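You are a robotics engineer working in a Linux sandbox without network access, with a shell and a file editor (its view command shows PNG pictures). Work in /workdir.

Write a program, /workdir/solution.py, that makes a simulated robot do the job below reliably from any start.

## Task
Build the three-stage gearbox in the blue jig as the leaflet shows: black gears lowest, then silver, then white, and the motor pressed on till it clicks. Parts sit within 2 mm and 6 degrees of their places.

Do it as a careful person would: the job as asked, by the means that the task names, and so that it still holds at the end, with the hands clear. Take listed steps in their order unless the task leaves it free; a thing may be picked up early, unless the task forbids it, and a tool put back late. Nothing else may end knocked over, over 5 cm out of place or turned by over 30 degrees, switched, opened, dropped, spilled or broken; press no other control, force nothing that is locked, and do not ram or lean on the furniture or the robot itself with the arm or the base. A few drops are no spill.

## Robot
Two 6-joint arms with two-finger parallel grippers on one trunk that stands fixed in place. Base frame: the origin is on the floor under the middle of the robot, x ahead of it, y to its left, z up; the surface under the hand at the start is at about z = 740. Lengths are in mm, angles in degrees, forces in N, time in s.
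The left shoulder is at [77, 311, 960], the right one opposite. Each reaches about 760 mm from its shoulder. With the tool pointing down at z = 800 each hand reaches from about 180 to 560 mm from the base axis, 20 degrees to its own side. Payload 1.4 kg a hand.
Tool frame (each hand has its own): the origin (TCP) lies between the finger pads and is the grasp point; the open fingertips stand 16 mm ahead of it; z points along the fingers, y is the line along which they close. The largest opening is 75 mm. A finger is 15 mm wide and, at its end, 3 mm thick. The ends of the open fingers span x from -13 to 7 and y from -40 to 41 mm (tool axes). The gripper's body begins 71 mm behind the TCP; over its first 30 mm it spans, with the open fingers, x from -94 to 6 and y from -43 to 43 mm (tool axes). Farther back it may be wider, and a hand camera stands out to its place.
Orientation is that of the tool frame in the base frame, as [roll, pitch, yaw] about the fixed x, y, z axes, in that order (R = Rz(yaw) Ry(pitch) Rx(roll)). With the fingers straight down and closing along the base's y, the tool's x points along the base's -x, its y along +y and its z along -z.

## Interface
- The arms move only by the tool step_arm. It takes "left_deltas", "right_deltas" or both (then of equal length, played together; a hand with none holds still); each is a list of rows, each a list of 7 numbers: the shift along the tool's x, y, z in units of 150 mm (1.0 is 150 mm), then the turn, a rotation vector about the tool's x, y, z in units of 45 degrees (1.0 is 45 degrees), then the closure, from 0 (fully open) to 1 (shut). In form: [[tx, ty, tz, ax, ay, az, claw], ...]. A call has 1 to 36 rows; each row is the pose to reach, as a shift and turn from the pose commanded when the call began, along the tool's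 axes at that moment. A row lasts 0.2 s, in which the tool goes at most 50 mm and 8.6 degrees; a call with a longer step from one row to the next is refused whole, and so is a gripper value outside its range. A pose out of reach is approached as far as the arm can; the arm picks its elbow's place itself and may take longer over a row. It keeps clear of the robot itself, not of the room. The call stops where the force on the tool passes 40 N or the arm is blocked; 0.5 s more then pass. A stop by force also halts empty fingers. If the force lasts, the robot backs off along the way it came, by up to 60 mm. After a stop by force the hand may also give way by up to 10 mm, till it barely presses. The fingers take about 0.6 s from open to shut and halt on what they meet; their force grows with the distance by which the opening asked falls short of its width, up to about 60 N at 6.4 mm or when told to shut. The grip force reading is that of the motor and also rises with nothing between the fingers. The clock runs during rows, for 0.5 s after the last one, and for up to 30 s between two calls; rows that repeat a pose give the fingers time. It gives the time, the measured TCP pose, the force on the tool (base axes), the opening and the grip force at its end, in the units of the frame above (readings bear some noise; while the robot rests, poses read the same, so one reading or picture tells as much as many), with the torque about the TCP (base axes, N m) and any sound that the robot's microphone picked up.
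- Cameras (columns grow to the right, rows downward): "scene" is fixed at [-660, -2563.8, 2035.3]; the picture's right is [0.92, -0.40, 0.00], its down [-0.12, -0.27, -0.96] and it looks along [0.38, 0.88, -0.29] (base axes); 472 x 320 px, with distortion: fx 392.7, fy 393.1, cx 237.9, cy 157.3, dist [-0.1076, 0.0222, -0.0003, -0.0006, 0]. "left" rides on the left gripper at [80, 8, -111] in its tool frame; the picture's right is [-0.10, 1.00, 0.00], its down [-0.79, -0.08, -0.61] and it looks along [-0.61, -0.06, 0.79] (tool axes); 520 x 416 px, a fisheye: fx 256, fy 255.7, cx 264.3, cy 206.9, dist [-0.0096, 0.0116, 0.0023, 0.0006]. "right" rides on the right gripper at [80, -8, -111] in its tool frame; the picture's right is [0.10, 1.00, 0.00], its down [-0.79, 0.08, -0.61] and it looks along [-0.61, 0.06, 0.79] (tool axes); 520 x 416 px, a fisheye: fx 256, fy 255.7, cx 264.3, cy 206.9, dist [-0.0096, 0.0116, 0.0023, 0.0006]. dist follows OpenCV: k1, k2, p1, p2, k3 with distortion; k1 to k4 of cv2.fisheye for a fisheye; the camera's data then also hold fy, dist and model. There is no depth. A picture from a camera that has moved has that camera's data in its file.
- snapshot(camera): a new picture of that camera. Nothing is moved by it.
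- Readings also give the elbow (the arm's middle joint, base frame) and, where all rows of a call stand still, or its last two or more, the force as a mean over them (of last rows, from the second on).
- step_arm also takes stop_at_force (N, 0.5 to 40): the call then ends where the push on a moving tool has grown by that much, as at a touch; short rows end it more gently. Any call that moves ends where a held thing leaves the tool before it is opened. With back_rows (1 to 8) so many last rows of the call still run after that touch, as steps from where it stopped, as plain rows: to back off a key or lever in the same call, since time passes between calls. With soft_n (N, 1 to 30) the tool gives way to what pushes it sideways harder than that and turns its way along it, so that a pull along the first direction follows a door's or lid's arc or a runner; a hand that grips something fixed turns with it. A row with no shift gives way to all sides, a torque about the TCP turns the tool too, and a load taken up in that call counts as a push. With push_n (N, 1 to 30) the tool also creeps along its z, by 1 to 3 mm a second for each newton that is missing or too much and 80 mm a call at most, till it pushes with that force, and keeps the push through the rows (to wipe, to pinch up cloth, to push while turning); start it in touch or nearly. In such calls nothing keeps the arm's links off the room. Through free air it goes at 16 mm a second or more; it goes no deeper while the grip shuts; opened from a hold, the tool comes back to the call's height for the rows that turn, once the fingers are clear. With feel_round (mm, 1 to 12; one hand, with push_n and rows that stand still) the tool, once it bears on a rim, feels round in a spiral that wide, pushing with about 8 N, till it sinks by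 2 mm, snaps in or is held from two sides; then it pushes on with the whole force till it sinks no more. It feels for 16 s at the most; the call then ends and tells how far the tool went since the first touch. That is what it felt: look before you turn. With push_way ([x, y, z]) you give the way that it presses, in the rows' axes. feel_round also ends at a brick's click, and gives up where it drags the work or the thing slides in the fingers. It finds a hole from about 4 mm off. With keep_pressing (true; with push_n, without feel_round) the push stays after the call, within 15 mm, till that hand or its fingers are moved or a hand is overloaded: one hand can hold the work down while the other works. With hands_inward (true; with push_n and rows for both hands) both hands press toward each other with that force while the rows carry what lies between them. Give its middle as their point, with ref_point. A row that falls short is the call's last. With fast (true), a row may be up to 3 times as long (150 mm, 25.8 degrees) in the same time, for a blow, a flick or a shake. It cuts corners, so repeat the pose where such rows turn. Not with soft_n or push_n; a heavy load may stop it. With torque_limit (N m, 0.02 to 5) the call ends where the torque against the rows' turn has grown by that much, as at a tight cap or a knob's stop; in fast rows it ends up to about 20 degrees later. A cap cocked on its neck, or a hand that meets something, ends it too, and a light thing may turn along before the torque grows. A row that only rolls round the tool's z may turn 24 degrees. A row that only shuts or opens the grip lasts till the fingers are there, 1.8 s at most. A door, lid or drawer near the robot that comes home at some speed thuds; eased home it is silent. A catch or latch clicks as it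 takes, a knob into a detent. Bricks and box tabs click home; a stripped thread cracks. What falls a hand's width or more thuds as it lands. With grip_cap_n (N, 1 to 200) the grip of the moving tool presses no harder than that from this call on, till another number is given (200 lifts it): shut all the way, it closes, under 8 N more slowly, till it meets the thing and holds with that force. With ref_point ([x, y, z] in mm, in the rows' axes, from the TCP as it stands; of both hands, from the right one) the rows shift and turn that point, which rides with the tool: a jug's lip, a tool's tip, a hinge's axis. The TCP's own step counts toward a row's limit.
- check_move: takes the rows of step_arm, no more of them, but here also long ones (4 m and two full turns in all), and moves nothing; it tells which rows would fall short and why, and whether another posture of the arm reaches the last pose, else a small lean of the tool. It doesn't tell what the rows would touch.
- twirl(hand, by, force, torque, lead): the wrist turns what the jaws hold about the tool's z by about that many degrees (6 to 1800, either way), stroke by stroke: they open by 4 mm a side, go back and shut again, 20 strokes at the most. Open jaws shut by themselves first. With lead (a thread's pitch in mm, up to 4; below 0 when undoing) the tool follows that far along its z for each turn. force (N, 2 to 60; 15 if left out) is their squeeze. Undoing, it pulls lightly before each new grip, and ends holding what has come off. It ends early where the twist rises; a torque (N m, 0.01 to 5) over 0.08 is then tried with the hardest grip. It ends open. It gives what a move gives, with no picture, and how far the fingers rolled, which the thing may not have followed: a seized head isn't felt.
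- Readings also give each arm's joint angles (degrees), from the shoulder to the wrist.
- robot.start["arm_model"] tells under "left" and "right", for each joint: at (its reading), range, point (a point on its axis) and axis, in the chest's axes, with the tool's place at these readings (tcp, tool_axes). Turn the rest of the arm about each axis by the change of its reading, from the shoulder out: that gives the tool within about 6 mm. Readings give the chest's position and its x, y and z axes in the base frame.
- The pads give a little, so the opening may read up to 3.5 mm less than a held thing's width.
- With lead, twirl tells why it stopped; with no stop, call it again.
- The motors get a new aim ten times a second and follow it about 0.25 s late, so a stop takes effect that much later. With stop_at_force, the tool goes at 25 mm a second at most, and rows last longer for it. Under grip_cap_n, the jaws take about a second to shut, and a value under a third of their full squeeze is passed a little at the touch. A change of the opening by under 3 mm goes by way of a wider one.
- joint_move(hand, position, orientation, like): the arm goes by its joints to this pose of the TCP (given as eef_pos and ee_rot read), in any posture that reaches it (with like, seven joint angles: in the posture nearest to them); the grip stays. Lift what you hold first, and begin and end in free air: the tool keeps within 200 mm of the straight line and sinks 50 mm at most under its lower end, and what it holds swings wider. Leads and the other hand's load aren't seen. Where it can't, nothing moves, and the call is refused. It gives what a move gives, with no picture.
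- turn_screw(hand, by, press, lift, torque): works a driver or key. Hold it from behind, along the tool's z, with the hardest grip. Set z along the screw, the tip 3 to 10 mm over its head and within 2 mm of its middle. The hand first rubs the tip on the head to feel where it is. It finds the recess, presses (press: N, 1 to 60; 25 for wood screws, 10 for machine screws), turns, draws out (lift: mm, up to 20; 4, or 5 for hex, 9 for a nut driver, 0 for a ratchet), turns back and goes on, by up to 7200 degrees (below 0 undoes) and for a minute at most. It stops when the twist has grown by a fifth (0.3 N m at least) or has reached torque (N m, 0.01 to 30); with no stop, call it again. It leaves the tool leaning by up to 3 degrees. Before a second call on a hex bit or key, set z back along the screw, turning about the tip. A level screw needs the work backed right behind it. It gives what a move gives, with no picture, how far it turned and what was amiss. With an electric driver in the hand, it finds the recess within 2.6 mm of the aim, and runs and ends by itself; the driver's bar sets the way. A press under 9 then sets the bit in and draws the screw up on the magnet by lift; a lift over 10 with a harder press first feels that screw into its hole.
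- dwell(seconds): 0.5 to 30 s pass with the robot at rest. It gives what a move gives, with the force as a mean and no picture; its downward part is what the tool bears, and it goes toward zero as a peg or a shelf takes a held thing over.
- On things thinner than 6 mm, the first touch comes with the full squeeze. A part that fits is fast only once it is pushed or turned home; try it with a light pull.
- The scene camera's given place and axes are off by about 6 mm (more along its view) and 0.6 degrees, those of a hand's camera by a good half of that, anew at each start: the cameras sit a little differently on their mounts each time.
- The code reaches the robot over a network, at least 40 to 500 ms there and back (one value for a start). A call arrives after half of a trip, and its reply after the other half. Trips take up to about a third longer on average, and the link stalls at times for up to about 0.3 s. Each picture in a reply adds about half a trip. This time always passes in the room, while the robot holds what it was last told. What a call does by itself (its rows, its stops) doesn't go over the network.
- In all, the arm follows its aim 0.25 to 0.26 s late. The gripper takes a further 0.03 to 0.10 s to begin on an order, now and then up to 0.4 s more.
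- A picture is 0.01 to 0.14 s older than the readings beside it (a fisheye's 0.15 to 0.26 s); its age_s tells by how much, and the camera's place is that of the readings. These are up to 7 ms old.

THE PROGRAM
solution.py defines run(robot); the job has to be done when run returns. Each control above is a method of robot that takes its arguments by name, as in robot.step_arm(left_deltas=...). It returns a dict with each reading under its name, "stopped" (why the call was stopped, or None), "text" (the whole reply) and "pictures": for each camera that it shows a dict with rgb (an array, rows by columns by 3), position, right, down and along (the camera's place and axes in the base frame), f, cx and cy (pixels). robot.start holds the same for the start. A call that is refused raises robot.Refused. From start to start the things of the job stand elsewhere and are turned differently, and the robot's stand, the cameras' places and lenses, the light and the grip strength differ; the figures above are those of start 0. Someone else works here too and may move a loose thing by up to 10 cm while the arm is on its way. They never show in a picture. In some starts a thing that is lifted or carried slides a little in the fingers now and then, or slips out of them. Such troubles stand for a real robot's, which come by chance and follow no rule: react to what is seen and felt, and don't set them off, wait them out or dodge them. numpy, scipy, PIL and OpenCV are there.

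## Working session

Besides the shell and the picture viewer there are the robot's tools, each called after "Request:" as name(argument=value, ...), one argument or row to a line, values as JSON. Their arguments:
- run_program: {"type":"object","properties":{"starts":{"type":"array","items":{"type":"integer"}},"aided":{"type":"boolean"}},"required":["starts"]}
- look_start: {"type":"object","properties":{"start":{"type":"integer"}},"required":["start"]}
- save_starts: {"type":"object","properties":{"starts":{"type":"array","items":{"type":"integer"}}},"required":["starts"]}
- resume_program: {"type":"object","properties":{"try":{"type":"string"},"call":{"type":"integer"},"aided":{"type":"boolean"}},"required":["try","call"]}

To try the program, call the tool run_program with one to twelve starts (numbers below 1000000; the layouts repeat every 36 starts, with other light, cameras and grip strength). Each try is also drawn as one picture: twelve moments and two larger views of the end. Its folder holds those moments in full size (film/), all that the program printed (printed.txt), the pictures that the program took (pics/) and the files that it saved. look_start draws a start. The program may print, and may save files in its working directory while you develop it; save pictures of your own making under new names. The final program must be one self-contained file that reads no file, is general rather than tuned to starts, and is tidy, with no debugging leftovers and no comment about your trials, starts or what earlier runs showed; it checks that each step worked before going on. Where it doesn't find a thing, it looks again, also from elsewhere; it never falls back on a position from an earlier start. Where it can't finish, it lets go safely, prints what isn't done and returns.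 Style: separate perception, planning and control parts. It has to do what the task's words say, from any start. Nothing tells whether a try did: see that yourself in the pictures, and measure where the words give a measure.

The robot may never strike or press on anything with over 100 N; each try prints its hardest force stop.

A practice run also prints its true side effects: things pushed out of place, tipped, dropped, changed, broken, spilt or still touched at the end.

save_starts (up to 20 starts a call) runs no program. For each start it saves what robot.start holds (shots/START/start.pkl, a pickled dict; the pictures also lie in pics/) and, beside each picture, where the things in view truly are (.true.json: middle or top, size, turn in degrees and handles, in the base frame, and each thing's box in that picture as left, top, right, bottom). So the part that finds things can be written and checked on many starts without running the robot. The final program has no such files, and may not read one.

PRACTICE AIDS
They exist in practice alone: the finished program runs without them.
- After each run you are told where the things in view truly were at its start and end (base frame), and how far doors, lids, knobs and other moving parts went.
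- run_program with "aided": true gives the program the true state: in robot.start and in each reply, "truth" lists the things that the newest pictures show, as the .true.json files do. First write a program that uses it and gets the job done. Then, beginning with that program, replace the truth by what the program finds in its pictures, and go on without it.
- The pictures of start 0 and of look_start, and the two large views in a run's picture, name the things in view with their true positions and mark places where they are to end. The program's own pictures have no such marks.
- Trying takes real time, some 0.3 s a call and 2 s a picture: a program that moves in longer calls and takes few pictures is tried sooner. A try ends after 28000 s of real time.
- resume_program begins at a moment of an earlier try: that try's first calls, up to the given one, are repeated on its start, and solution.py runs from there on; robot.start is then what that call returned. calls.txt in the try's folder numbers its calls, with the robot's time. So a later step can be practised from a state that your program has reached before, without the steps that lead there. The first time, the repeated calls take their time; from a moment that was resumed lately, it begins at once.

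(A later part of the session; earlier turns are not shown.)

Request:
run_program(
  starts=[241,243,251,235,225,230,221,231,227,233,226,247],
  aided=true,
)

```text
start 241: the program ran to its end; ended at 1931 s after 953 calls; force stops 17, the hardest at 40 N; side effects: none; picture: runs/038_start241/film.png
truly, at the start (base frame, mm): gear cover middle [384.0, -30.0, 759.0], turned -49.0 degrees; ball bearing middle [763.0, -249.0, 744.0], turned -170.0 degrees; output spindle middle [469.0, 383.0, 770.0], turned 171.0 degrees; black planet gear middle [658.0, -128.0, 745.0], turned -133.0 degrees; black planet gear middle [384.0, -542.0, 745.0], turned -66.0 degrees; black planet gear middle [457.0, -537.0, 745.0], turned 161.0 degrees; black ring gear middle [378.0, 83.0, 752.0], turned 10.0 degrees; planet carrier middle [645.0, 206.0, 752.0], turned 119.0 degrees; silver planet gear middle [569.0, -461.0, 745.0], turned 160.0 degrees; silver ring gear middle [363.0, -386.0, 750.0], turned -103.0 degrees; planet carrier middle [353.0, 164.0, 752.0], turned 121.0 degrees; white planet gear middle [394.0, -121.0, 745.0], turned -165.0 degrees; white planet gear middle [529.0, -464.0, 745.0], turned -161.0 degrees; white planet gear middle [659.0, -91.0, 745.0], turned 161.0 degrees; white ring gear middle [401.0, -257.0, 750.0], turned -103.0 degrees; geared motor middle [365.0, 321.0, 778.0], turned 80.0 degrees
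truly, at the end (base frame, mm): gear cover middle [525.0, -50.0, 782.0], turned -90.0 degrees; ball bearing middle [804.0, -242.0, 744.0], turned -167.0 degrees; output spindle middle [469.0, 383.0, 770.0], turned 171.0 degrees; black planet gear middle [658.0, -128.0, 745.0], turned -133.0 degrees; black planet gear middle [384.0, -542.0, 745.0], turned -66.0 degrees; black planet gear middle [457.0, -537.0, 745.0], turned 161.0 degrees; black ring gear middle [378.0, 83.0, 752.0], turned 10.0 degrees; planet carrier middle [645.0, 206.0, 752.0], turned 119.0 degrees; silver planet gear middle [569.0, -461.0, 745.0], turned 160.0 degrees; silver ring gear middle [363.0, -386.0, 750.0], turned -103.0 degrees; planet carrier middle [353.0, 164.0, 752.0], turned 121.0 degrees; white planet gear middle [394.0, -121.0, 745.0], turned -165.0 degrees; white planet gear middle [529.0, -464.0, 745.0], turned -161.0 degrees; white ring gear middle [401.0, -257.0, 750.0], turned -103.0 degrees; geared motor middle [365.0, 321.0, 778.0], turned 80.0 degrees
 to be found.
The bearing is tried again: stopped in row 5 (right hand): the force on the tool passed its limit at 40 N (the readings are from after the stop); the commanded pose is now the measured one.
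The bearing is tried again: stopped in row 29 (right hand): the force on the tool passed its limit at 40 N (the readings are from after the stop); the commanded pose is now the measured one.
The bearing is tried again: it is not to be found.
The bearing is tried again: stopped in row 9 (right hand): the force on the tool passed its limit at 40 N (the readings are from after the stop); the commanded pose is now the measured one.
A view is left out: stopped in row 8 (right hand): the force on the tool passed its limit at 40 N (the readings are from after the stop); the commanded pose is now the measured one.
The bearing is tried again: stopped in row 8 (right hand): the force on the tool passed its limit at 40 N (the readings are from after the stop); the commanded pose is now the measured one.
The bearing is tried again: stopped in row 9 (right hand): the force on the tool passed its limit at 40 N (the readings are from after the stop); the commanded pose is now the measured one.
A view is left out: stopped in row 12 (right hand): the force on the tool passed its limit at 40 N (the readings are from after the stop); the commanded pose is now the measured one.
The bearing is tried again: stopped in row 7 (right hand): the force on the tool passed its limit at 40 N (the readings are from after the stop); the commanded pose is now the measured one.
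A view is left out: stopped in row 17 (right hand): the force on the tool passed its limit at 40 N (the readings are from after the stop); the commanded pose is now the measured one.
The bearing is tried again: stopped in row 30 (right hand): the force on the tool passed its limit at 40 N (the readings are from after the stop); the commanded pose is now the measured one.
The bearing is tried again: stopped in row 6 (right hand): the force on the tool passed its limit at 40 N (the readings are from after the stop); the commanded pose is now the measured one.
Not finished: the bearing could not be fitted. Still to fit: bearing, spindle, black planet 1, black planet 2, black planet 3, black ring, carrier for the silver stage, silver planet 1, silver planet 2, silver planet 3, silver ring, carrier for the white stage, white planet 1, white planet 2, white planet 3, white ring, motor
calls 953 pics 246 real 2071 cpu 124

start 243: the program ran to its end; ended at 2400 s after 1302 calls; force stops 0; side effects: gb motor is still touched; picture: runs/038_start243/film.png
truly, at the start (base frame, mm): gear cover middle [217.0, 325.0, 759.0], turned 64.0 degrees; ball bearing middle [229.0, -360.0, 744.0], turned -173.0 degrees; output spindle middle [487.0, 89.0, 770.0], turned 179.0 degrees; black planet gear middle [522.0, -155.0, 745.0], turned 148.0 degrees; black planet gear middle [470.0, -48.0, 749.0], turned -89.0 degrees; black planet gear middle [290.0, 71.0, 745.0], turned -66.0 degrees; black ring gear middle [215.0, -59.0, 752.0], turned 57.0 degrees; planet carrier middle [338.0, 288.0, 758.0], turned 6.0 degrees; silver planet gear middle [434.0, -119.0, 749.0], turned -92.0 degrees; silver planet gear middle [189.0, -388.0, 745.0], turned -179.0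 degrees; silver planet gear middle [192.0, 41.0, 745.0], turned -113.0 degrees; silver ring gear middle [471.0, -387.0, 750.0], turned 119.0 degrees; planet carrier middle [422.0, 215.0, 758.0], turned -86.0 degrees; white planet gear middle [300.0, -361.0, 745.0], turned 106.0 degrees; white planet gear middle [266.0, -311.0, 745.0], turned -41.0 degrees; white planet gear middle [501.0, -9.0, 745.0], turned -19.0 degrees
truly, at the end (base frame, mm): geared motor middle [524.0, 343.0, 764.0], turned 92.0 degrees; leaflet middle [676.0, 48.0, 873.0], turned -86.0 degrees
The silver planet 3 is tried again: it is not to be found.
The silver planet 3 is tried again: it is not to be found.
The silver planet 3 is tried again: it is not to be found.
The carrier for the white stage is tried again: the fingers do not get down beside it.
The motor is tried again: it could not be taken.
[commands[-1] - lead], direction)
    ~~~~~~~~~^^^^^^^^^^^^^^^^^^^^^^^^^^^^^^^^^^^^^^^^^^^^^^^^^^^^^^^^^^^^^^^^^^^^
  File "solution.py", line 2544, in <lambda>
    f = getattr(cls, name); setattr(cls, name, lambda *a, **k: g(f, *a, **k))
                                                               ~^^^^^^^^^^^^
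  File "solution.py", line 2601, in _
    try: f(a, *r, **k)
         ~^^^^^^^^^^^^
  File "solution.py", line 1828, in send
    reply = self.call('step_arm', **{self.name + '_deltas': deltas})
  File "solution.py", line 2544, in <lambda>
    f = getattr(cls, name); setattr(cls, name, lambda *a, **k: g(f, *a, **k))
                                                               ~^^^^^^^^^^^^
  File "solution.py", line 2557, in _
    if r.get('clock', 0) > CAP: raise TimeoutError('clock cap')
                                ^^^^^^^^^^^^^^^^^^^^^^^^^^^^^^^
TimeoutError: clock cap

calls 1302 pics 286 real 3004 cpu 188

start 251: the program ran to its end; ended at 1524 s after 767 calls; force stops 0; side effects: none; picture: runs/038_start251/film.png
truly, at the start (base frame, mm): gear cover middle [503.0, 304.0, 759.0], turned 64.0 degrees; ball bearing middle [244.0, -424.0, 744.0], turned -86.0 degrees; output spindle middle [468.0, -140.0, 770.0], turned 164.0 degrees; black planet gear middle [303.0, -361.0, 745.0], turned -124.0 degrees; black planet gear middle [567.0, -433.0, 745.0], turned 125.0 degrees; black planet gear middle [508.0, -192.0, 745.0], turned 29.0 degrees; black ring gear middle [252.0, -283.0, 752.0], turned -100.0 degrees; planet carrier middle [481.0, -59.0, 752.0], turned 49.0 degrees; silver planet gear middle [223.0, -377.0, 745.0], turned 30.0 degrees; silver planet gear middle [619.0, -321.0, 745.0], turned 17.0 degrees; silver planet gear middle [277.0, -471.0, 745.0], turned 120.0 degrees; silver ring gear middle [352.0, -572.0, 750.0], turned 154.0 degrees; planet carrier middle [220.0, -46.0, 752.0], turned 66.0 degrees; white planet gear middle [337.0, -448.0, 745.0], turned 153.0 degrees; white planet gear middle [418.0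, -321.0, 749.0], turned 53.0 degrees; white planet gear middle [403.0, -180.0, 745.0], turned 141.0 degrees
truly, at the end (base frame, mm): gear cover middle [375.0, -100.0, 781.0], turned 90.0 degrees; black ring gear middle [374.0, -100.0, 808.0], turned -90.0 degrees; silver ring gear middle [374.0, -100.0, 824.0], turned -90.0 degrees; white planet gear middle [366.0, -86.0, 839.0], turned 161.0 degrees; white ring gear middle [374.0, -100.0, 839.0], turned -90.0 degrees; geared motor middle [374.0, -100.0, 874.0], turned 90.0 degrees; gear tray middle [435.0, -315.0, 746.0], turned -90.0 degrees
The bearing is tried again: it does not go in.
The bearing is tried again: it does not go in.
The gearbox is built.
calls 767 pics 130 real 1971 cpu 60

start 235: the program ran to its end; ended at 1275 s after 722 calls; force stops 0; side effects: none; picture: runs/038_start235/film.png
truly, at the start (base frame, mm): gear cover middle [490.0, -66.0, 759.0], turned -124.0 degrees; ball bearing middle [610.0, -444.0, 744.0], turned -12.0 degrees; output spindle middle [323.0, 118.0, 776.0], turned -149.0 degrees; black planet gear middle [195.0, -73.0, 745.0], turned -54.0 degrees; black planet gear middle [395.0, -358.0, 749.0], turned 163.0 degrees; black planet gear middle [265.0, -488.0, 745.0], turned -135.0 degrees; black ring gear middle [402.0, -483.0, 752.0], turned -179.0 degrees; planet carrier middle [398.0, 3.0, 752.0], turned 30.0 degrees; silver planet gear middle [524.0, -177.0, 745.0], turned -7.0 degrees; silver planet gear middle [682.0, -332.0, 745.0], turned 154.0 degrees; silver planet gear middle [307.0, -229.0, 745.0], turned -33.0 degrees; silver ring gear middle [369.0, -609.0, 750.0], turned 32.0 degrees; planet carrier middle [267.0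, 208.0, 752.0], turned 161.0 degrees; white planet gear middle [266.0, -99.0, 745.0], turned -164.0 degrees; white planet gear middle [226.0, -161.0, 745.0], turned -16.0 degrees; white planet gear middle [471.0, -246.0, 749.0], turned 165.0 degrees
truly, at the end (base frame, mm): gear cover middle [375.0, -100.0, 781.0], turned -90.0 degrees; black ring gear middle [375.0, -101.0, 808.0], turned -90.0 degrees; planet carrier middle [374.0, -101.0, 817.0], turned 29.0 degrees; silver planet gear middle [366.0, -86.0, 824.0], turned 15.0 degrees; silver planet gear middle [366.0, -114.0, 824.0], turned -21.0 degrees; silver ring gear middle [374.0, -101.0, 824.0], turned 90.0 degrees; planet carrier middle [375.0, -101.0, 832.0], turned 152.0 degrees; white planet gear middle [367.0, -87.0, 839.0], turned 174.0 degrees; white planet gear middle [367.0, -115.0, 839.0], turned -97.0 degrees; white planet gear middle [391.0, -100.0, 839.0], turned -169.0 degrees; white ring gear middle [374.0, -102.0, 839.0], turned -90.0 degrees; geared motor middle [374.0, -102.0, 874.0], turned 90.0 degrees; gear tray middle [439.0, -319.0, 746.0], turned -90.0 degrees
The carrier for the white stage is tried again: stopped in row 9 (right hand): the held thing left the tool; the commanded pose is now the measured one.
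The carrier for the white stage is tried again: the fingers do not get down beside it.
The gearbox is built.
calls 722 pics 131 real 1729 cpu 79

start 225: the program ran to its end; ended at 1888 s after 1090 calls; force stops 0; side effects: none; picture: runs/038_start225/film.png
truly, at the start (base frame, mm): gear cover middle [315.0, 226.0, 759.0], turned 55.0 degrees; ball bearing middle [537.0, -434.0, 744.0], turned 60.0 degrees; output spindle middle [339.0, 37.0, 770.0], turned -29.0 degrees; black planet gear middle [471.0, -280.0, 749.0], turned 128.0 degrees; black planet gear middle [488.0, -386.0, 745.0], turned 115.0 degrees; black planet gear middle [635.0, -358.0, 745.0], turned 129.0 degrees; black ring gear middle [329.0, -496.0, 752.0], turned 24.0 degrees; planet carrier middle [564.0, 26.0, 752.0], turned 162.0 degrees; silver planet gear middle [427.0, -484.0, 745.0], turned -160.0 degrees; silver planet gear middle [587.0, -299.0, 749.0], turned -110.0 degrees; silver planet gear middle [317.0, -202.0, 745.0], turned -83.0 degrees; silver ring gear middle [472.0, -561.0, 750.0], turned -16.0 degrees; planet carrier middle [297.0, 117.0, 752.0], turned -61.0 degrees; white planet gear middle [561.0, -386.0, 745.0], turned 69.0 degrees; white planet gear middle [615.0, -88.0, 745.0], turned 60.0 degrees; white planet gear middle [538.0, -82.0, 745.0], turned 150.0 degrees
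truly, at the end (base frame, mm): gear cover middle [475.0, -50.0, 781.0], turned 90.0 degrees; black ring gear middle [474.0, -51.0, 808.0], turned 90.0 degrees; silver ring gear middle [474.0, -51.0, 824.0], turned 91.0 degrees; white ring gear middle [473.0, -51.0, 839.0], turned 91.0 degrees; geared motor middle [473.0, -51.0, 874.0], turned -89.0 degrees
The spindle is tried again: it is not to be found.
The spindle is tried again: it is not to be found.
The carrier for the white stage is tried again: the fingers do not get down beside it.
The motor is tried again: a move fell short.
The gearbox is built.
calls 1090 pics 223 real 2462 cpu 124

start 230: the program ran to its end; ended at 1016 s after 624 calls; force stops 0; side effects: none; picture: runs/038_start230/film.png
truly, at the start (base frame, mm): gear cover middle [391.0, -92.0, 759.0], turned 180.0 degrees; ball bearing middle [455.0, -546.0, 744.0], turned -111.0 degrees; output spindle middle [310.0, 154.0, 770.0], turned -158.0 degrees; black planet gear middle [592.0, -184.0, 745.0], turned -171.0 degrees; black planet gear middle [529.0, -591.0, 745.0], turned -5.0 degrees; black ring gear middle [337.0, 5.0, 752.0], turned 80.0 degrees; planet carrier middle [292.0, -149.0, 752.0], turned -147.0 degrees; silver planet gear middle [624.0, -198.0, 745.0], turned -98.0 degrees; silver planet gear middle [557.0, -70.0, 745.0], turned 16.0 degrees; silver planet gear middle [681.0, -596.0, 745.0], turned 117.0 degrees; silver ring gear middle [312.0, -521.0, 750.0], turned -88.0 degrees; planet carrier middle [476.0, -38.0, 752.0], turned -70.0 degrees; white planet gear middle [435.0, -246.0, 745.0], turned -21.0 degrees; white planet gear middle [541.0, -235.0, 745.0], turned 7.0 degrees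; white planet gear middle [389.0, -326.0, 749.0], turned 1.0 degrees; white ring gear middle [277.0, -354.0, 750.0], turned 69.0 degrees
truly, at the end (base frame, mm): gear cover middle [475.0, -150.0, 781.0], turned 90.0 degrees; black ring gear middle [474.0, -150.0, 808.0], turned 90.0 degrees; planet carrier middle [475.0, -149.0, 832.0], turned 152.0 degrees; silver ring gear middle [474.0, -149.0, 824.0], turned -90.0 degrees; white planet gear middle [466.0, -135.0, 839.0], turned 19.0 degrees; white planet gear middle [467.0, -163.0, 839.0], turned 20.0 degrees; white planet gear middle [490.0, -149.0, 839.0], turned 7.0 degrees; white ring gear middle [474.0, -149.0, 839.0], turned 90.0 degrees; geared motor middle [474.0, -149.0, 874.0], turned -90.0 degrees; gear tray middle [462.0, -387.0, 746.0], turned -86.0 degrees
The bearing is tried again: it is not under the hand.
The gearbox is built.
calls 624 pics 119 real 1548 cpu 59

start 221: the program ran to its end; ended at 2401 s after 1230 calls; force stops 0; side effects: none; picture: runs/038_start221/film.png
truly, at the start (base frame, mm): gear cover middle [615.0, 67.0, 765.0], turned -109.0 degrees; ball bearing middle [593.0, -476.0, 744.0], turned 33.0 degrees; output spindle middle [356.0, 219.0, 770.0], turned -62.0 degrees; black planet gear middle [462.0, -360.0, 745.0], turned 109.0 degrees; black planet gear middle [451.0, -180.0, 745.0], turned -169.0 degrees; black planet gear middle [420.0, -224.0, 745.0], turned -96.0 degrees; black ring gear middle [359.0, -243.0, 752.0], turned -81.0 degrees; planet carrier middle [609.0, -88.0, 752.0], turned -165.0 degrees; silver planet gear middle [348.0, -89.0, 745.0], turned -125.0 degrees; silver planet gear middle [428.0, -12.0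, 745.0], turned -157.0 degrees; silver ring gear middle [478.0, -589.0, 750.0], turned -153.0 degrees; planet carrier middle [413.0, 344.0, 752.0], turned 38.0 degrees; white planet gear middle [485.0, -14.0, 745.0], turned 51.0 degrees; white ring gear middle [488.0, -432.0, 750.0], turned 4.0 degrees; geared motor middle [669.0, 193.0, 778.0], turned 67.0 degrees
truly, at the end (base frame, mm): gear cover middle [525.0, -100.0, 782.0], turned -90.0 degrees; ball bearing middle [525.0, -100.0, 795.0], turned 73.0 degrees; output spindle middle [425.0, -53.0, 755.0], turned -179.0 degrees; black planet gear middle [451.0, -180.0, 745.0], turned -169.0 degrees; black ring gear middle [359.0, -243.0, 752.0], turned -81.0 degrees; planet carrier middle [609.0, -88.0, 752.0], turned -165.0 degrees; silver planet gear middle [775.0, -325.0, 745.0], turned -130.0 degrees; silver planet gear middle [428.0, -12.0, 745.0], turned -157.0 degrees; silver ring gear middle [478.0, -589.0, 750.0], turned -153.0 degrees; planet carrier middle [386.0, 151.0, 752.0], turned -164.0 degrees; white planet gear middle [560.0, -261.0, 749.0], turned -122.0 degrees; white planet gear middle [768.0, -391.0, 745.0], turned 16.0 degrees; white planet gear middle [485.0, -14.0, 745.0], turned 51.0 degrees; white ring gear middle [488.0, -432.0, 750.0], turned 4.0 degrees; geared motor middle [669.0, 193.0, 778.0], turned 67.0 degrees; gear tray middle [602.0, -277.0, 746.0], turned -85.0 degrees
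The spindle is tried again: stopped in row 10 (right hand): the held thing left the tool; the commanded pose is now the measured one.
The spindle is tried again: it is not under the hand.
The spindle is tried again: it is not under the hand.
The spindle is tried again: it is not under the hand.
The spindle is tried again: it is not under the hand.
The spindle is tried again: it is not under the hand.
The spindle is tried again: it is not under the hand.
The spindle is tried again: it is not under the hand.
The spindle is tried again: it is not to be found.
The spindle is tried again: it is not under the hand.
The spindle is tried again: it is not to be found.
The spindle is tried again: it is not to be found.
The spindle is tried again: it is not under the hand.
e "solution.py", line 1958, in grip
    self.send([self.drive.command] * 2)
    ~~~~~~~~~^^^^^^^^^^^^^^^^^^^^^^^^^^
  File "solution.py", line 2544, in <lambda>
    f = getattr(cls, name); setattr(cls, name, lambda *a, **k: g(f, *a, **k))
                                                               ~^^^^^^^^^^^^
  File "solution.py", line 2601, in _
    try: f(a, *r, **k)
         ~^^^^^^^^^^^^
  File "solution.py", line 1828, in send
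    reply = self.call('step_arm', **{self.name + '_deltas': deltas})
  File "solution.py", line 2544, in <lambda>
    f = getattr(cls, name); setattr(cls, name, lambda *a, **k: g(f, *a, **k))
                                                               ~^^^^^^^^^^^^
  File "solution.py", line 2557, in _
    if r.get('clock', 0) > CAP: raise TimeoutError('clock cap')
                                ^^^^^^^^^^^^^^^^^^^^^^^^^^^^^^^
TimeoutError: clock cap

calls 1230 pics 293 real 2546 cpu 193

start 231: the program ran to its end; ended at 1097 s after 653 calls; force stops 0; side effects: none; picture: runs/038_start231/film.png
truly, at the start (base frame, mm): gear cover middle [549.0, 167.0, 765.0], turned 34.0 degrees; ball bearing middle [546.0, -361.0, 744.0], turned 120.0 degrees; output spindle middle [303.0, -60.0, 770.0], turned 175.0 degrees; black planet gear middle [597.0, -61.0, 745.0], turned 85.0 degrees; black planet gear middle [459.0, -166.0, 749.0], turned -167.0 degrees; black planet gear middle [544.0, -299.0, 749.0], turned 156.0 degrees; black ring gear middle [589.0, 37.0, 752.0], turned 36.0 degrees; planet carrier middle [333.0, 155.0, 752.0], turned -161.0 degrees; silver planet gear middle [354.0, -228.0, 745.0], turned 85.0 degrees; silver planet gear middle [504.0, -399.0, 745.0], turned -12.0 degrees; silver planet gear middle [380.0, -275.0, 745.0], turned -60.0 degrees; silver ring gear middle [362.0, -395.0, 750.0], turned 103.0 degrees; planet carrier middle [550.0, 399.0, 752.0], turned 28.0 degrees; white planet gear middle [317.0, -228.0, 745.0], turned 48.0 degrees; white planet gear middle [318.0, 57.0, 745.0], turned -3.0 degrees; white planet gear middle [375.0, 71.0, 745.0], turned -120.0 degrees
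truly, at the end (base frame, mm): gear cover middle [475.0, 0.0, 781.0], turned -90.0 degrees; black ring gear middle [475.0, 0.0, 808.0], turned 89.0 degrees; silver ring gear middle [474.0, 0.0, 824.0], turned 89.0 degrees; planet carrier middle [474.0, 0.0, 832.0], turned 33.0 degrees; white planet gear middle [467.0, -14.0, 839.0], turned 64.0 degrees; white planet gear middle [465.0, 13.0, 839.0], turned 8.0 degrees; white ring gear middle [474.0, 0.0, 839.0], turned 90.0 degrees; geared motor middle [474.0, 0.0, 874.0], turned 90.0 degrees
The gearbox is built.
calls 653 pics 116 real 1565 cpu 57

start 227: the program ran to its end; ended at 1259 s after 736 calls; force stops 0; side effects: none; picture: runs/038_start227/film.png
truly, at the start (base frame, mm): gear cover middle [601.0, 332.0, 759.0], turned 34.0 degrees; ball bearing middle [606.0, -463.0, 744.0], turned 22.0 degrees; output spindle middle [466.0, 70.0, 776.0], turned 121.0 degrees; black planet gear middle [621.0, -298.0, 745.0], turned -49.0 degrees; black planet gear middle [458.0, -582.0, 745.0], turned 92.0 degrees; black planet gear middle [540.0, -555.0, 745.0], turned -37.0 degrees; black ring gear middle [291.0, -255.0, 752.0], turned 147.0 degrees; planet carrier middle [302.0, -31.0, 752.0], turned 94.0 degrees; silver planet gear middle [446.0, -396.0, 749.0], turned -97.0 degrees; silver planet gear middle [376.0, -251.0, 745.0], turned -86.0 degrees; silver planet gear middle [303.0, -170.0, 745.0], turned 26.0 degrees; silver ring gear middle [358.0, -528.0, 750.0], turned -60.0 degrees; planet carrier middle [560.0, -18.0, 752.0], turned 138.0 degrees; white planet gear middle [581.0, -278.0, 745.0], turned 59.0 degrees; white planet gear middle [559.0, -477.0, 745.0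], turned 56.0 degrees; white planet gear middle [475.0, -482.0, 745.0], turned 158.0 degrees
truly, at the end (base frame, mm): gear cover middle [425.0, -101.0, 781.0], turned -90.0 degrees; ball bearing middle [425.0, -101.0, 795.0], turned 40.0 degrees; output spindle middle [425.0, -101.0, 783.0], turned 147.0 degrees; black ring gear middle [425.0, -101.0, 808.0], turned 90.0 degrees; planet carrier middle [425.0, -101.0, 832.0], turned 29.0 degrees; silver planet gear middle [441.0, -100.0, 824.0], turned -56.0 degrees; silver planet gear middle [416.0, -113.0, 824.0], turned -57.0 degrees; silver planet gear middle [416.0, -86.0, 824.0], turned 24.0 degrees; silver ring gear middle [425.0, -101.0, 824.0], turned 90.0 degrees; planet carrier middle [424.0, -100.0, 817.0], turned 149.0 degrees; white planet gear middle [416.0, -115.0, 839.0], turned -139.0 degrees; white ring gear middle [425.0, -101.0, 839.0], turned 90.0 degrees; geared motor middle [425.0, -101.0, 874.0], turned 90.0 degrees; gear tray middle [477.0, -323.0, 746.0], turned -84.0 degrees
The bearing is tried again: the fingers do not get down beside it.
The silver planet 3 is tried again: the fingers do not get down to the floor.
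The silver planet 3 is tried again: the fingers do not get down to the floor.
The white planet 2 is tried again: it is not under the hand.
The gearbox is built.
calls 736 pics 133 real 1667 cpu 68

start 233: the program ran to its end; ended at 2403 s after 1194 calls; force stops 0; side effects: none; picture: runs/038_start233/film.png
truly, at the start (base frame, mm): gear cover middle [605.0, 273.0, 762.0], turned 108.0 degrees; ball bearing middle [292.0, -322.0, 744.0], turned -118.0 degrees; output spindle middle [668.0, 320.0, 770.0], turned -165.0 degrees; black planet gear middle [556.0, -372.0, 745.0], turned -155.0 degrees; black planet gear middle [291.0, -45.0, 745.0], turned -139.0 degrees; black planet gear middle [690.0, -266.0, 745.0], turned -83.0 degrees; black ring gear middle [338.0, 37.0, 752.0], turned 149.0 degrees; planet carrier middle [465.0, 428.0, 758.0], turned -34.0 degrees; silver planet gear middle [347.0, 137.0, 745.0], turned 126.0 degrees; silver planet gear middle [488.0, -80.0, 749.0], turned 84.0 degrees; silver planet gear middle [475.0, -380.0, 745.0], turned -32.0 degrees; silver ring gear middle [369.0, -163.0, 750.0], turned -68.0 degrees; planet carrier middle [363.0, 433.0, 752.0], turned 7.0 degrees; white planet gear middle [418.0, 23.0, 745.0], turned 142.0 degrees; white planet gear middle [600.0, -29.0, 745.0], turned 100.0 degrees; white planet gear middle [552.0, -135.0, 749.0], turned -136.0 degrees
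truly, at the end (base frame, mm): gear cover middle [475.0, 50.0, 782.0], turned 90.0 degrees; ball bearing middle [474.0, 50.0, 795.0], turned -27.0 degrees; output spindle middle [604.0, 319.0, 754.0], turned -150.0 degrees; black planet gear middle [556.0, -372.0, 745.0], turned -155.0 degrees; black planet gear middle [291.0, -45.0, 745.0], turned -139.0 degrees; black planet gear middle [690.0, -266.0, 745.0], turned -83.0 degrees; black ring gear middle [338.0, 37.0, 752.0], turned 149.0 degrees; planet carrier middle [465.0, 428.0, 758.0], turned -34.0 degrees; silver planet gear middle [347.0, 137.0, 745.0], turned 126.0 degrees; silver planet gear middle [488.0, -80.0, 749.0], turned 84.0 degrees; silver planet gear middle [475.0, -380.0, 745.0], turned -32.0 degrees; silver ring gear middle [369.0, -163.0, 750.0], turned -68.0 degrees; white planet gear middle [418.0, 23.0, 745.0], turned 142.0 degrees; white planet gear middle [600.0, -29.0, 745.0], turned 100.0 degrees; white planet gear middle [552.0, -135.0, 749.0], turned -136.0 degrees; white ring gear middle [364.0, -421.0, 750.0], turned 158.0 degrees
The cover is tried again: it is not under the hand.
The cover is tried again: it is not under the hand.
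The cover is tried again: it is not under the hand.
The cover is tried again: it is not under the hand.
The cover is tried again: it is not under the hand.
The cover is tried again: the fingers did not close on it.
The spindle is tried again: it could not be taken.
The spindle is tried again: it could not be taken.
The spindle is tried again: it could not be taken.
[commands[-1] - lead], direction)
    ~~~~~~~~~^^^^^^^^^^^^^^^^^^^^^^^^^^^^^^^^^^^^^^^^^^^^^^^^^^^^^^^^^^^^^^^^^^^^
  File "solution.py", line 2544, in <lambda>
    f = getattr(cls, name); setattr(cls, name, lambda *a, **k: g(f, *a, **k))
                                                               ~^^^^^^^^^^^^
  File "solution.py", line 2601, in _
    try: f(a, *r, **k)
         ~^^^^^^^^^^^^
  File "solution.py", line 1828, in send
    reply = self.call('step_arm', **{self.name + '_deltas': deltas})
  File "solution.py", line 2544, in <lambda>
    f = getattr(cls, name); setattr(cls, name, lambda *a, **k: g(f, *a, **k))
                                                               ~^^^^^^^^^^^^
  File "solution.py", line 2557, in _
    if r.get('clock', 0) > CAP: raise TimeoutError('clock cap')
                                ^^^^^^^^^^^^^^^^^^^^^^^^^^^^^^^
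TimeoutError: clock cap

calls 1194 pics 312 real 2750 cpu 307

start 226: the program ran to its end; ended at 2400 s after 1298 calls; force stops 1, the hardest at 40 N; side effects: none; picture: runs/038_start226/film.png
truly, at the start (base frame, mm): gear cover middle [285.0, 369.0, 759.0], turned 41.0 degrees; ball bearing middle [298.0, -358.0, 744.0], turned -80.0 degrees; output spindle middle [400.0, 263.0, 776.0], turned 25.0 degrees; black planet gear middle [264.0, 0.0, 745.0], turned -24.0 degrees; black planet gear middle [285.0, -146.0, 745.0], turned -149.0 degrees; black planet gear middle [538.0, -24.0, 745.0], turned -175.0 degrees; black ring gear middle [275.0, -210.0, 752.0], turned 13.0 degrees; planet carrier middle [315.0, 240.0, 753.0], turned -155.0 degrees; silver planet gear middle [493.0, -300.0, 749.0], turned 14.0 degrees; silver planet gear middle [381.0, -148.0, 745.0], turned -152.0 degrees; silver planet gear middle [358.0, 164.0, 751.0], turned 7.0 degrees; silver ring gear middle [410.0, -415.0, 750.0], turned 117.0 degrees; planet carrier middle [288.0, 112.0, 752.0], turned 126.0 degrees; white planet gear middle [378.0, -314.0, 745.0], turned -155.0 degrees; white planet gear middle [520.0, 19.0, 745.0], turned 134.0 degrees; white planet gear middle [443.0, -100.0, 745.0], turned -41.0 degrees
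truly, at the end (base frame, mm): gear cover middle [425.0, 0.0, 781.0], turned -90.0 degrees; black planet gear middle [441.0, 1.0, 809.0], turned -4.0 degrees; black ring gear middle [425.0, 0.0, 808.0], turned 90.0 degrees; planet carrier middle [425.0, 0.0, 817.0], turned -93.0 degrees; silver planet gear middle [359.0, 164.0, 751.0], turned 7.0 degrees; silver ring gear middle [411.0, -415.0, 750.0], turned 117.0 degrees; planet carrier middle [288.0, 112.0, 752.0], turned 126.0 degrees; white planet gear middle [378.0, -314.0, 745.0], turned -155.0 degrees; white planet gear middle [520.0, 19.0, 745.0], turned 134.0 degrees; white ring gear middle [297.0, -475.0, 750.0], turned 0.0 degrees; geared motor middle [510.0, 127.0, 784.0], turned 13.0 degrees; leaflet middle [746.0, -14.0, 873.0], turned -99.0 degrees; gear tray middle [500.0, -238.0, 746.0], turned -88.0 degrees
The silver planet 3 is tried again: it is not to be found.
The silver planet 3 is tried again: it is not to be found.
The silver planet 3 is tried again: the fingers did not close on it.
The silver planet 3 is tried again: it is not to be found.
The silver planet 3 is tried again: it is not to be found.
The silver planet 3 is tried again: the fingers did not close on it.
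The silver planet 3 is tried again: stopped in row 9 (left hand): the force on the tool passed its limit at 40 N (the readings are from after the stop); the commanded pose is now the measured one.
[commands[-1] - lead], direction)
    ~~~~~~~~~^^^^^^^^^^^^^^^^^^^^^^^^^^^^^^^^^^^^^^^^^^^^^^^^^^^^^^^^^^^^^^^^^^^^
  File "solution.py", line 2544, in <lambda>
    f = getattr(cls, name); setattr(cls, name, lambda *a, **k: g(f, *a, **k))
                                                               ~^^^^^^^^^^^^
  File "solution.py", line 2601, in _
    try: f(a, *r, **k)
         ~^^^^^^^^^^^^
  File "solution.py", line 1828, in send
    reply = self.call('step_arm', **{self.name + '_deltas': deltas})
  File "solution.py", line 2544, in <lambda>
    f = getattr(cls, name); setattr(cls, name, lambda *a, **k: g(f, *a, **k))
                                                               ~^^^^^^^^^^^^
  File "solution.py", line 2557, in _
    if r.get('clock', 0) > CAP: raise TimeoutError('clock cap')
                                ^^^^^^^^^^^^^^^^^^^^^^^^^^^^^^^
TimeoutError: clock cap

calls 1298 pics 343 real 2794 cpu 165

start 247: the program ran to its end; ended at 1294 s after 760 calls; force stops 0; side effects: none; picture: runs/038_start247/film.png
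truly, at the start (base frame, mm): gear cover middle [544.0, 107.0, 763.0], turned 116.0 degrees; ball bearing middle [547.0, -471.0, 744.0], turned -95.0 degrees; output spindle middle [361.0, 139.0, 770.0], turned -106.0 degrees; black planet gear middle [593.0, -270.0, 749.0], turned -15.0 degrees; black planet gear middle [596.0, 7.0, 745.0], turned 148.0 degrees; black planet gear middle [564.0, -336.0, 745.0], turned 81.0 degrees; black ring gear middle [347.0, 39.0, 752.0], turned -38.0 degrees; planet carrier middle [485.0, 214.0, 758.0], turned -55.0 degrees; silver planet gear middle [411.0, -97.0, 745.0], turned -93.0 degrees; silver planet gear middle [590.0, -200.0, 749.0], turned -115.0 degrees; silver ring gear middle [364.0, -412.0, 750.0], turned -163.0 degrees; planet carrier middle [653.0, 277.0, 752.0], turned -33.0 degrees; white planet gear middle [718.0, -353.0, 745.0], turned -42.0 degrees; white planet gear middle [341.0, -48.0, 745.0], turned 146.0 degrees; white ring gear middle [367.0, -297.0, 750.0], turned -27.0 degrees; geared motor middle [478.0, 366.0, 783.0], turned -80.0 degrees
truly, at the end (base frame, mm): gear cover middle [474.0, 0.0, 781.0], turned 90.0 degrees; black ring gear middle [474.0, 0.0, 808.0], turned -90.0 degrees; silver ring gear middle [474.0, 0.0, 824.0], turned -91.0 degrees; planet carrier middle [473.0, 0.0, 832.0], turned -88.0 degrees; white planet gear middle [466.0, -13.0, 839.0], turned -7.0 degrees; white planet gear middle [465.0, 14.0, 839.0], turned 157.0 degrees; white ring gear middle [474.0, 0.0, 839.0], turned 90.0 degrees; geared motor middle [474.0, 0.0, 874.0], turned -91.0 degrees
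The gearbox is built.
calls 760 pics 144 real 1748 cpu 72
```

```bash
cd /workdir; f(){ awk -v a="$2" -v b="$3" '$0~a{p=1} $0~b&&p&&$0!~a{exit} p' runs/038_start$1/trace.txt | grep -E "== STEP|PRINT|STOP|SURVEY|GONE|plan |see inspect|see pick" | cut -c1-175 | head -$4; }; f 226 "STEP 11" "STEP 12" 45; echo; f 243 "STEP 11" "STEP 12" 30; echo; f 225 "STEP 3 " "STEP 4" 24
```

```text
 387 == STEP 11 silver planet 3 clock 649 cpu 36 []
 387   plan planet 0.64 [357.3 163.4 746. ] yaw 0.0 tilt 0.0 left pitch 29 cost 6.5  
 400   GONE planet [357.26 163.35 750.7 ] TRUE si [358.0, 164.0] z746 yaw 7 tilt 0
 400   plan planet 1.00 [443.  -97.2 740. ] yaw 0.0 tilt 0.0 left pitch 22 cost 1.7  
 403      see inspect planet 0.79/3  [ 445.1 -100.4  740.1] yaw 0.0 tilt 0.0 TRUE wh [443.0, -100.0] z740 yaw -41 tilt 0
 403   plan planet 1.16 [ 377.1 -316.7  740. ] yaw 0.0 tilt 0.0 right pitch 8 cost 2.6  
 407      see inspect planet 0.79/1  [ 378.1 -314.   740. ] yaw -0.0 tilt 0.0 TRUE wh [378.0, -314.0] z740 yaw -155 tilt 0
 407   plan planet 1.19 [523.9  17.5 740. ] yaw 0.0 tilt 0.0 right pitch 22 cost 1.7  
 410      see inspect planet 0.67/1  [522.4  19.  740. ] yaw -0.0 tilt 0.0 TRUE wh [520.0, 19.0] z740 yaw 134 tilt 0
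 410  SURVEY
 447   plan planet 0.56 [355.7 164.8 746. ] yaw 0.0 tilt 0.0 right pitch 22 cost 4.8  
 451      see inspect planet 0.94/0  [361.2 163.1 746. ] yaw 0.0 tilt 0.0 TRUE si [358.0, 164.0] z746 yaw 7 tilt 0
 451   plan planet 0.66 [361.2 163.1 746. ] yaw 0.0 tilt 0.0 right pitch 22 cost 7.2  
 464   GONE planet [361.19 163.09 750.71] TRUE si [358.0, 164.0] z746 yaw 7 tilt 0
 464   plan planet 0.91 [524.1  17.9 740. ] yaw 0.0 tilt 0.0 right pitch 22 cost 1.7  
 468      see inspect planet 0.85/0  [522.6  19.  740. ] yaw 0.0 tilt 0.0 TRUE wh [520.0, 19.0] z740 yaw 134 tilt 0
 468   plan planet 1.12 [ 376.8 -317.   740. ] yaw 0.0 tilt 0.0 right pitch 8 cost 0.6  
 471      see inspect planet 0.73/2  [ 378.4 -314.1  740. ] yaw -0.0 tilt 0.0 TRUE wh [378.0, -314.0] z740 yaw -155 tilt 0
 471   plan planet 1.12 [444.6 -99.3 740. ] yaw 0.0 tilt 0.0 right pitch 8 cost 0.9  
 474      see inspect planet 0.88/0  [ 444.6 -100.1  740. ] yaw 0.0 tilt 0.0 TRUE wh [443.0, -100.0] z740 yaw -41 tilt 0
 474  SURVEY
 512   plan planet 1.00 [523.1  18.  740. ] yaw 0.0 tilt 0.0 right pitch 22 cost 1.7  
 516      see inspect planet 0.73/1  [522.8  18.5 740. ] yaw -0.0 tilt 0.0 TRUE wh [520.0, 19.0] z740 yaw 134 tilt 0
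 516   plan planet 1.04 [ 378.6 -312.6  740. ] yaw 0.0 tilt 0.0 right pitch 8 cost 0.6  
 519      see inspect planet 0.92/1  [ 379.  -313.8  740. ] yaw 0.0 tilt 0.0 TRUE wh [378.0, -314.0] z740 yaw -155 tilt 0
 519   plan planet 1.13 [521.2 160.3 746. ] yaw 0.0 tilt 0.0 left pitch 42 cost 18.6 RELAY [ 380. -240.  740.] yaw 40.0 tilt 0.0 
 533   GONE planet [521.17 160.34 750.7 ] TRUE wh [520.0, 19.0] z740 yaw 134 tilt 0
 533   plan planet 1.15 [445.  -98.2 740. ] yaw 0.0 tilt 0.0 left pitch 22 cost 1.7  
 536      see inspect planet 0.98/1  [ 445.1 -100.7  740. ] yaw 0.0 tilt 0.0 TRUE wh [443.0, -100.0] z740 yaw -41 tilt 0
 536  PRINT The silver planet 3 is tried again: it is not to be found.
 548   plan planet 1.29 [ 445.1 -101.9  740. ] yaw 0.0 tilt 0.0 right pitch 15 cost 0.7  
 551      see inspect planet 0.80/0  [444.  -99.4 740. ] yaw 0.0 tilt 0.0 TRUE wh [443.0, -100.0] z740 yaw -41 tilt 0
 551  SURVEY
 588   plan planet 1.05 [523.2  18.6 740. ] yaw 0.0 tilt 0.0 right pitch 22 cost 1.7  
 592      see inspect planet 0.80/1  [523.   18.5 740. ] yaw -0.0 tilt 0.0 TRUE wh [520.0, 19.0] z740 yaw 134 tilt 0
 592   plan planet -0.71 [ 440.4 -399.7  748.2] yaw -150.0 tilt 90.0 right pitch 0 cost 100.0  RAKE
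 595      see inspect planet 0.58/6  [ 438.1 -402.   748.2] yaw 25.6 tilt 90.1 TRUE wh [378.0, -314.0] z740 yaw -155 tilt 0
 595   plan planet -1.04 [ 438.1 -402.   748.2] yaw 25.6 tilt 90.1 right pitch 0 cost 100.0  RAKE
 604   GONE planet [ 433.89 -404.09  748.23] TRUE wh [378.0, -314.0] z740 yaw -155 tilt 0
 604   plan planet -1.89 [ 400.7 -422.3  748.2] yaw -150.0 tilt 90.0 right pitch 0 cost 100.0  RAKE
 607      see inspect planet 0.62/3  [ 390.7 -418.1  748.2] yaw 6.6 tilt 91.0 TRUE wh [378.0, -314.0] z740 yaw -155 tilt 0
 607   plan planet -1.74 [ 390.7 -418.1  748.2] yaw 6.6 tilt 91.0 right pitch 0 cost 100.0  RAKE
 623   plan planet 1.20 [ 375.9 -313.4  740. ] yaw 0.0 tilt 0.0 right pitch 8 cost 0.6  
 626      see inspect planet 0.94/1  [ 379.4 -313.6  740. ] yaw -0.0 tilt 0.0 TRUE wh [378.0, -314.0] z740 yaw -155 tilt 0
 626   plan planet 1.25 [ 445.1 -101.5  740. ] yaw 0.0 tilt 0.0 right pitch 15 cost 0.8  

 413 == STEP 11 silver planet 3 clock 734 cpu 39 []
 413   plan planet -0.71 [190.7  43.8 740. ] yaw 0.0 tilt 0.0 left pitch 24 cost 4.7  
 417      see inspect planet 0.78/0  [191.2  41.1 740. ] yaw -0.0 tilt 0.0 TRUE si [192.0, 41.0] z740 yaw -113 tilt 0
 417   plan planet 1.22 [ 300.2 -361.7  740. ] yaw 0.0 tilt 0.0 right pitch 8 cost 2.5  
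 421      see inspect planet 0.71/0  [ 301.7 -363.3  740. ] yaw 0.0 tilt 0.0 TRUE wh [300.0, -361.0] z740 yaw 106 tilt 0
 421   plan planet 1.22 [ 265.  -311.9  740. ] yaw 0.0 tilt 0.0 right pitch 8 cost 1.0  
 424      see inspect planet 0.71/0  [ 267.5 -312.9  740. ] yaw -0.0 tilt 0.0 TRUE wh [266.0, -311.0] z740 yaw -41 tilt 0
 424   plan planet 1.25 [504.8  -8.9 740. ] yaw 0.0 tilt 0.0 right pitch 15 cost 0.7  
 428      see inspect planet 0.87/1  [501.6  -9.4 740. ] yaw -0.0 tilt 0.0 TRUE wh [501.0, -9.0] z740 yaw -19 tilt 0
 428  SURVEY
 467   plan planet 1.15 [ 265.4 -312.4  740. ] yaw 0.0 tilt 0.0 right pitch 8 cost 1.0  
 471      see inspect planet 0.85/1  [ 267.4 -313.8  740. ] yaw -0.0 tilt 0.0 TRUE wh [266.0, -311.0] z740 yaw -41 tilt 0
 471   plan planet 1.17 [ 298.2 -363.5  740. ] yaw 0.0 tilt 0.0 right pitch 8 cost 0.5  
 474      see inspect planet 0.91/1  [ 302.4 -363.5  740. ] yaw 0.0 tilt 0.0 TRUE wh [300.0, -361.0] z740 yaw 106 tilt 0
 474   plan planet -0.58 [188.7  43.8 740. ] yaw 0.0 tilt 0.0 right pitch 24 cost 9.1  
 477      see inspect planet 0.65/1  [193.1  43.2 740. ] yaw 0.0 tilt 0.0 TRUE si [192.0, 41.0] z740 yaw -113 tilt 0
 477   plan planet 1.28 [503.4  -9.3 740. ] yaw 0.0 tilt 0.0 right pitch 15 cost 0.7  
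 480      see inspect planet 0.98/0  [500.4  -9.3 740. ] yaw -0.0 tilt 0.0 TRUE wh [501.0, -9.0] z740 yaw -19 tilt 0
 480  SURVEY
 519   plan planet -0.36 [189.8  40.7 740. ] yaw 0.0 tilt 0.0 right pitch 24 cost 6.9  
 523      see inspect planet 0.75/0  [192.9  42.6 740. ] yaw 0.0 tilt 0.0 TRUE si [192.0, 41.0] z740 yaw -113 tilt 0
 523   plan planet 1.21 [ 265.9 -312.7  740. ] yaw 0.0 tilt 0.0 right pitch 8 cost 1.0  
 526      see inspect planet 0.85/0  [ 267.7 -312.1  740. ] yaw -0.0 tilt 0.0 TRUE wh [266.0, -311.0] z740 yaw -41 tilt 0
 526   plan planet 1.24 [501.1  -8.6 740. ] yaw 0.0 tilt 0.0 right pitch 15 cost 0.7  
 529      see inspect planet 0.77/0  [500.8  -9.3 740. ] yaw -0.0 tilt 0.0 TRUE wh [501.0, -9.0] z740 yaw -19 tilt 0
 529   plan planet 1.26 [ 300.6 -362.8  740. ] yaw 0.0 tilt 0.0 right pitch 8 cost 0.5  
 532      see inspect planet 0.93/1  [ 302.4 -363.6  740. ] yaw 0.0 tilt 0.0 TRUE wh [300.0, -361.0] z740 yaw 106 tilt 0
 532  PRINT The silver planet 3 is tried again: it is not to be found.
 537   plan planet 1.28 [ 301.8 -364.3  740. ] yaw 0.0 tilt 0.0 right pitch 8 cost 0.5  
 540      see inspect planet 0.91/0  [ 302.9 -362.7  740. ] yaw 0.0 tilt 0.0 TRUE wh [300.0, -361.0] z740 yaw 106 tilt 0

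 137 == STEP 3 spindle clock 232 cpu 15 []
 137   plan spindle 0.00 [339.5  39.2 740. ] yaw 0.0 tilt 0.0 right pitch 8 cost 0.2  
 146   GONE spindle [339.53  39.2  769.5 ] TRUE ou [312.0, -10.0] z723 yaw -28 tilt 69
 146   plan spindle 1.28 [394.3 132.7 746. ] yaw 0.0 tilt 0.0 right pitch 22 cost 1.3  
 149      see inspect spindle 0.25/2 BAD [382.5 168.2 752. ] yaw -125.7 tilt 23.2 TRUE ou [312.0, -10.0] z723 yaw -28 tilt 69
 159   GONE spindle [394.3  132.75 775.5 ] TRUE ou [312.0, -10.0] z723 yaw -28 tilt 69
 159  SURVEY
 198   plan spindle -0.30 [305.4 -60.2 744.6] yaw 90.0 tilt 70.0 right pitch 22 cost 16.2 RELAY [ 420. -400.  740.] yaw -10.0 tilt 0.0 
 202      see inspect spindle 0.31/0 BAD [330.1 -64.4 744. ] yaw 42.4 tilt 71.6 TRUE ou [312.0, -10.0] z723 yaw -28 tilt 69
 211   GONE spindle [305.41 -32.48 754.69] TRUE ou [312.0, -10.0] z723 yaw -28 tilt 69
 211  SURVEY
 251   plan spindle -0.33 [308.7 -56.3 792.6] yaw 90.0 tilt 141.0 left pitch 9 cost 100.0  RAKE
 263   GONE spindle [308.74 -37.71 769.68] TRUE ou [312.0, -10.0] z723 yaw -28 tilt 69
 263  PRINT The spindle is tried again: it is not to be found.
 263  SURVEY
 301   plan spindle -0.42 [ 475.5 -534.1  744.6] yaw -150.0 tilt 70.0 right pitch 35 cost 10.8  
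 305      see inspect spindle 0.38/2 BAD [ 465.5 -527.1  744.4] yaw -159.0 tilt 76.0 TRUE ou [312.0, -10.0] z723 yaw -28 tilt 69
 305   plan spindle -0.90 [ 465.5 -527.1  744.4] yaw -159.0 tilt 76.0 right pitch 15 cost 100.0  RAKE
 322  SURVEY
 362   plan spindle -0.37 [262.8 -26.5 744.6] yaw -0.0 tilt 70.0 right pitch 24 cost 14.5  
 366      see inspect spindle 0.44/2 BAD [295.6 -31.  793.2] yaw 18.1 tilt 139.6 TRUE ou [312.0, -10.0] z723 yaw -28 tilt 69
 372   GONE spindle [290.48 -26.52 754.69] TRUE ou [312.0, -10.0] z723 yaw -28 tilt 69
 372   plan spindle 1.10 [386.2 117.3 746. ] yaw 0.0 tilt 0.0 right pitch 15 cost 0.3  
 385   GONE spindle [386.18 117.33 775.5 ] TRUE ou [312.0, -10.0] z723 yaw -28 tilt 69
```

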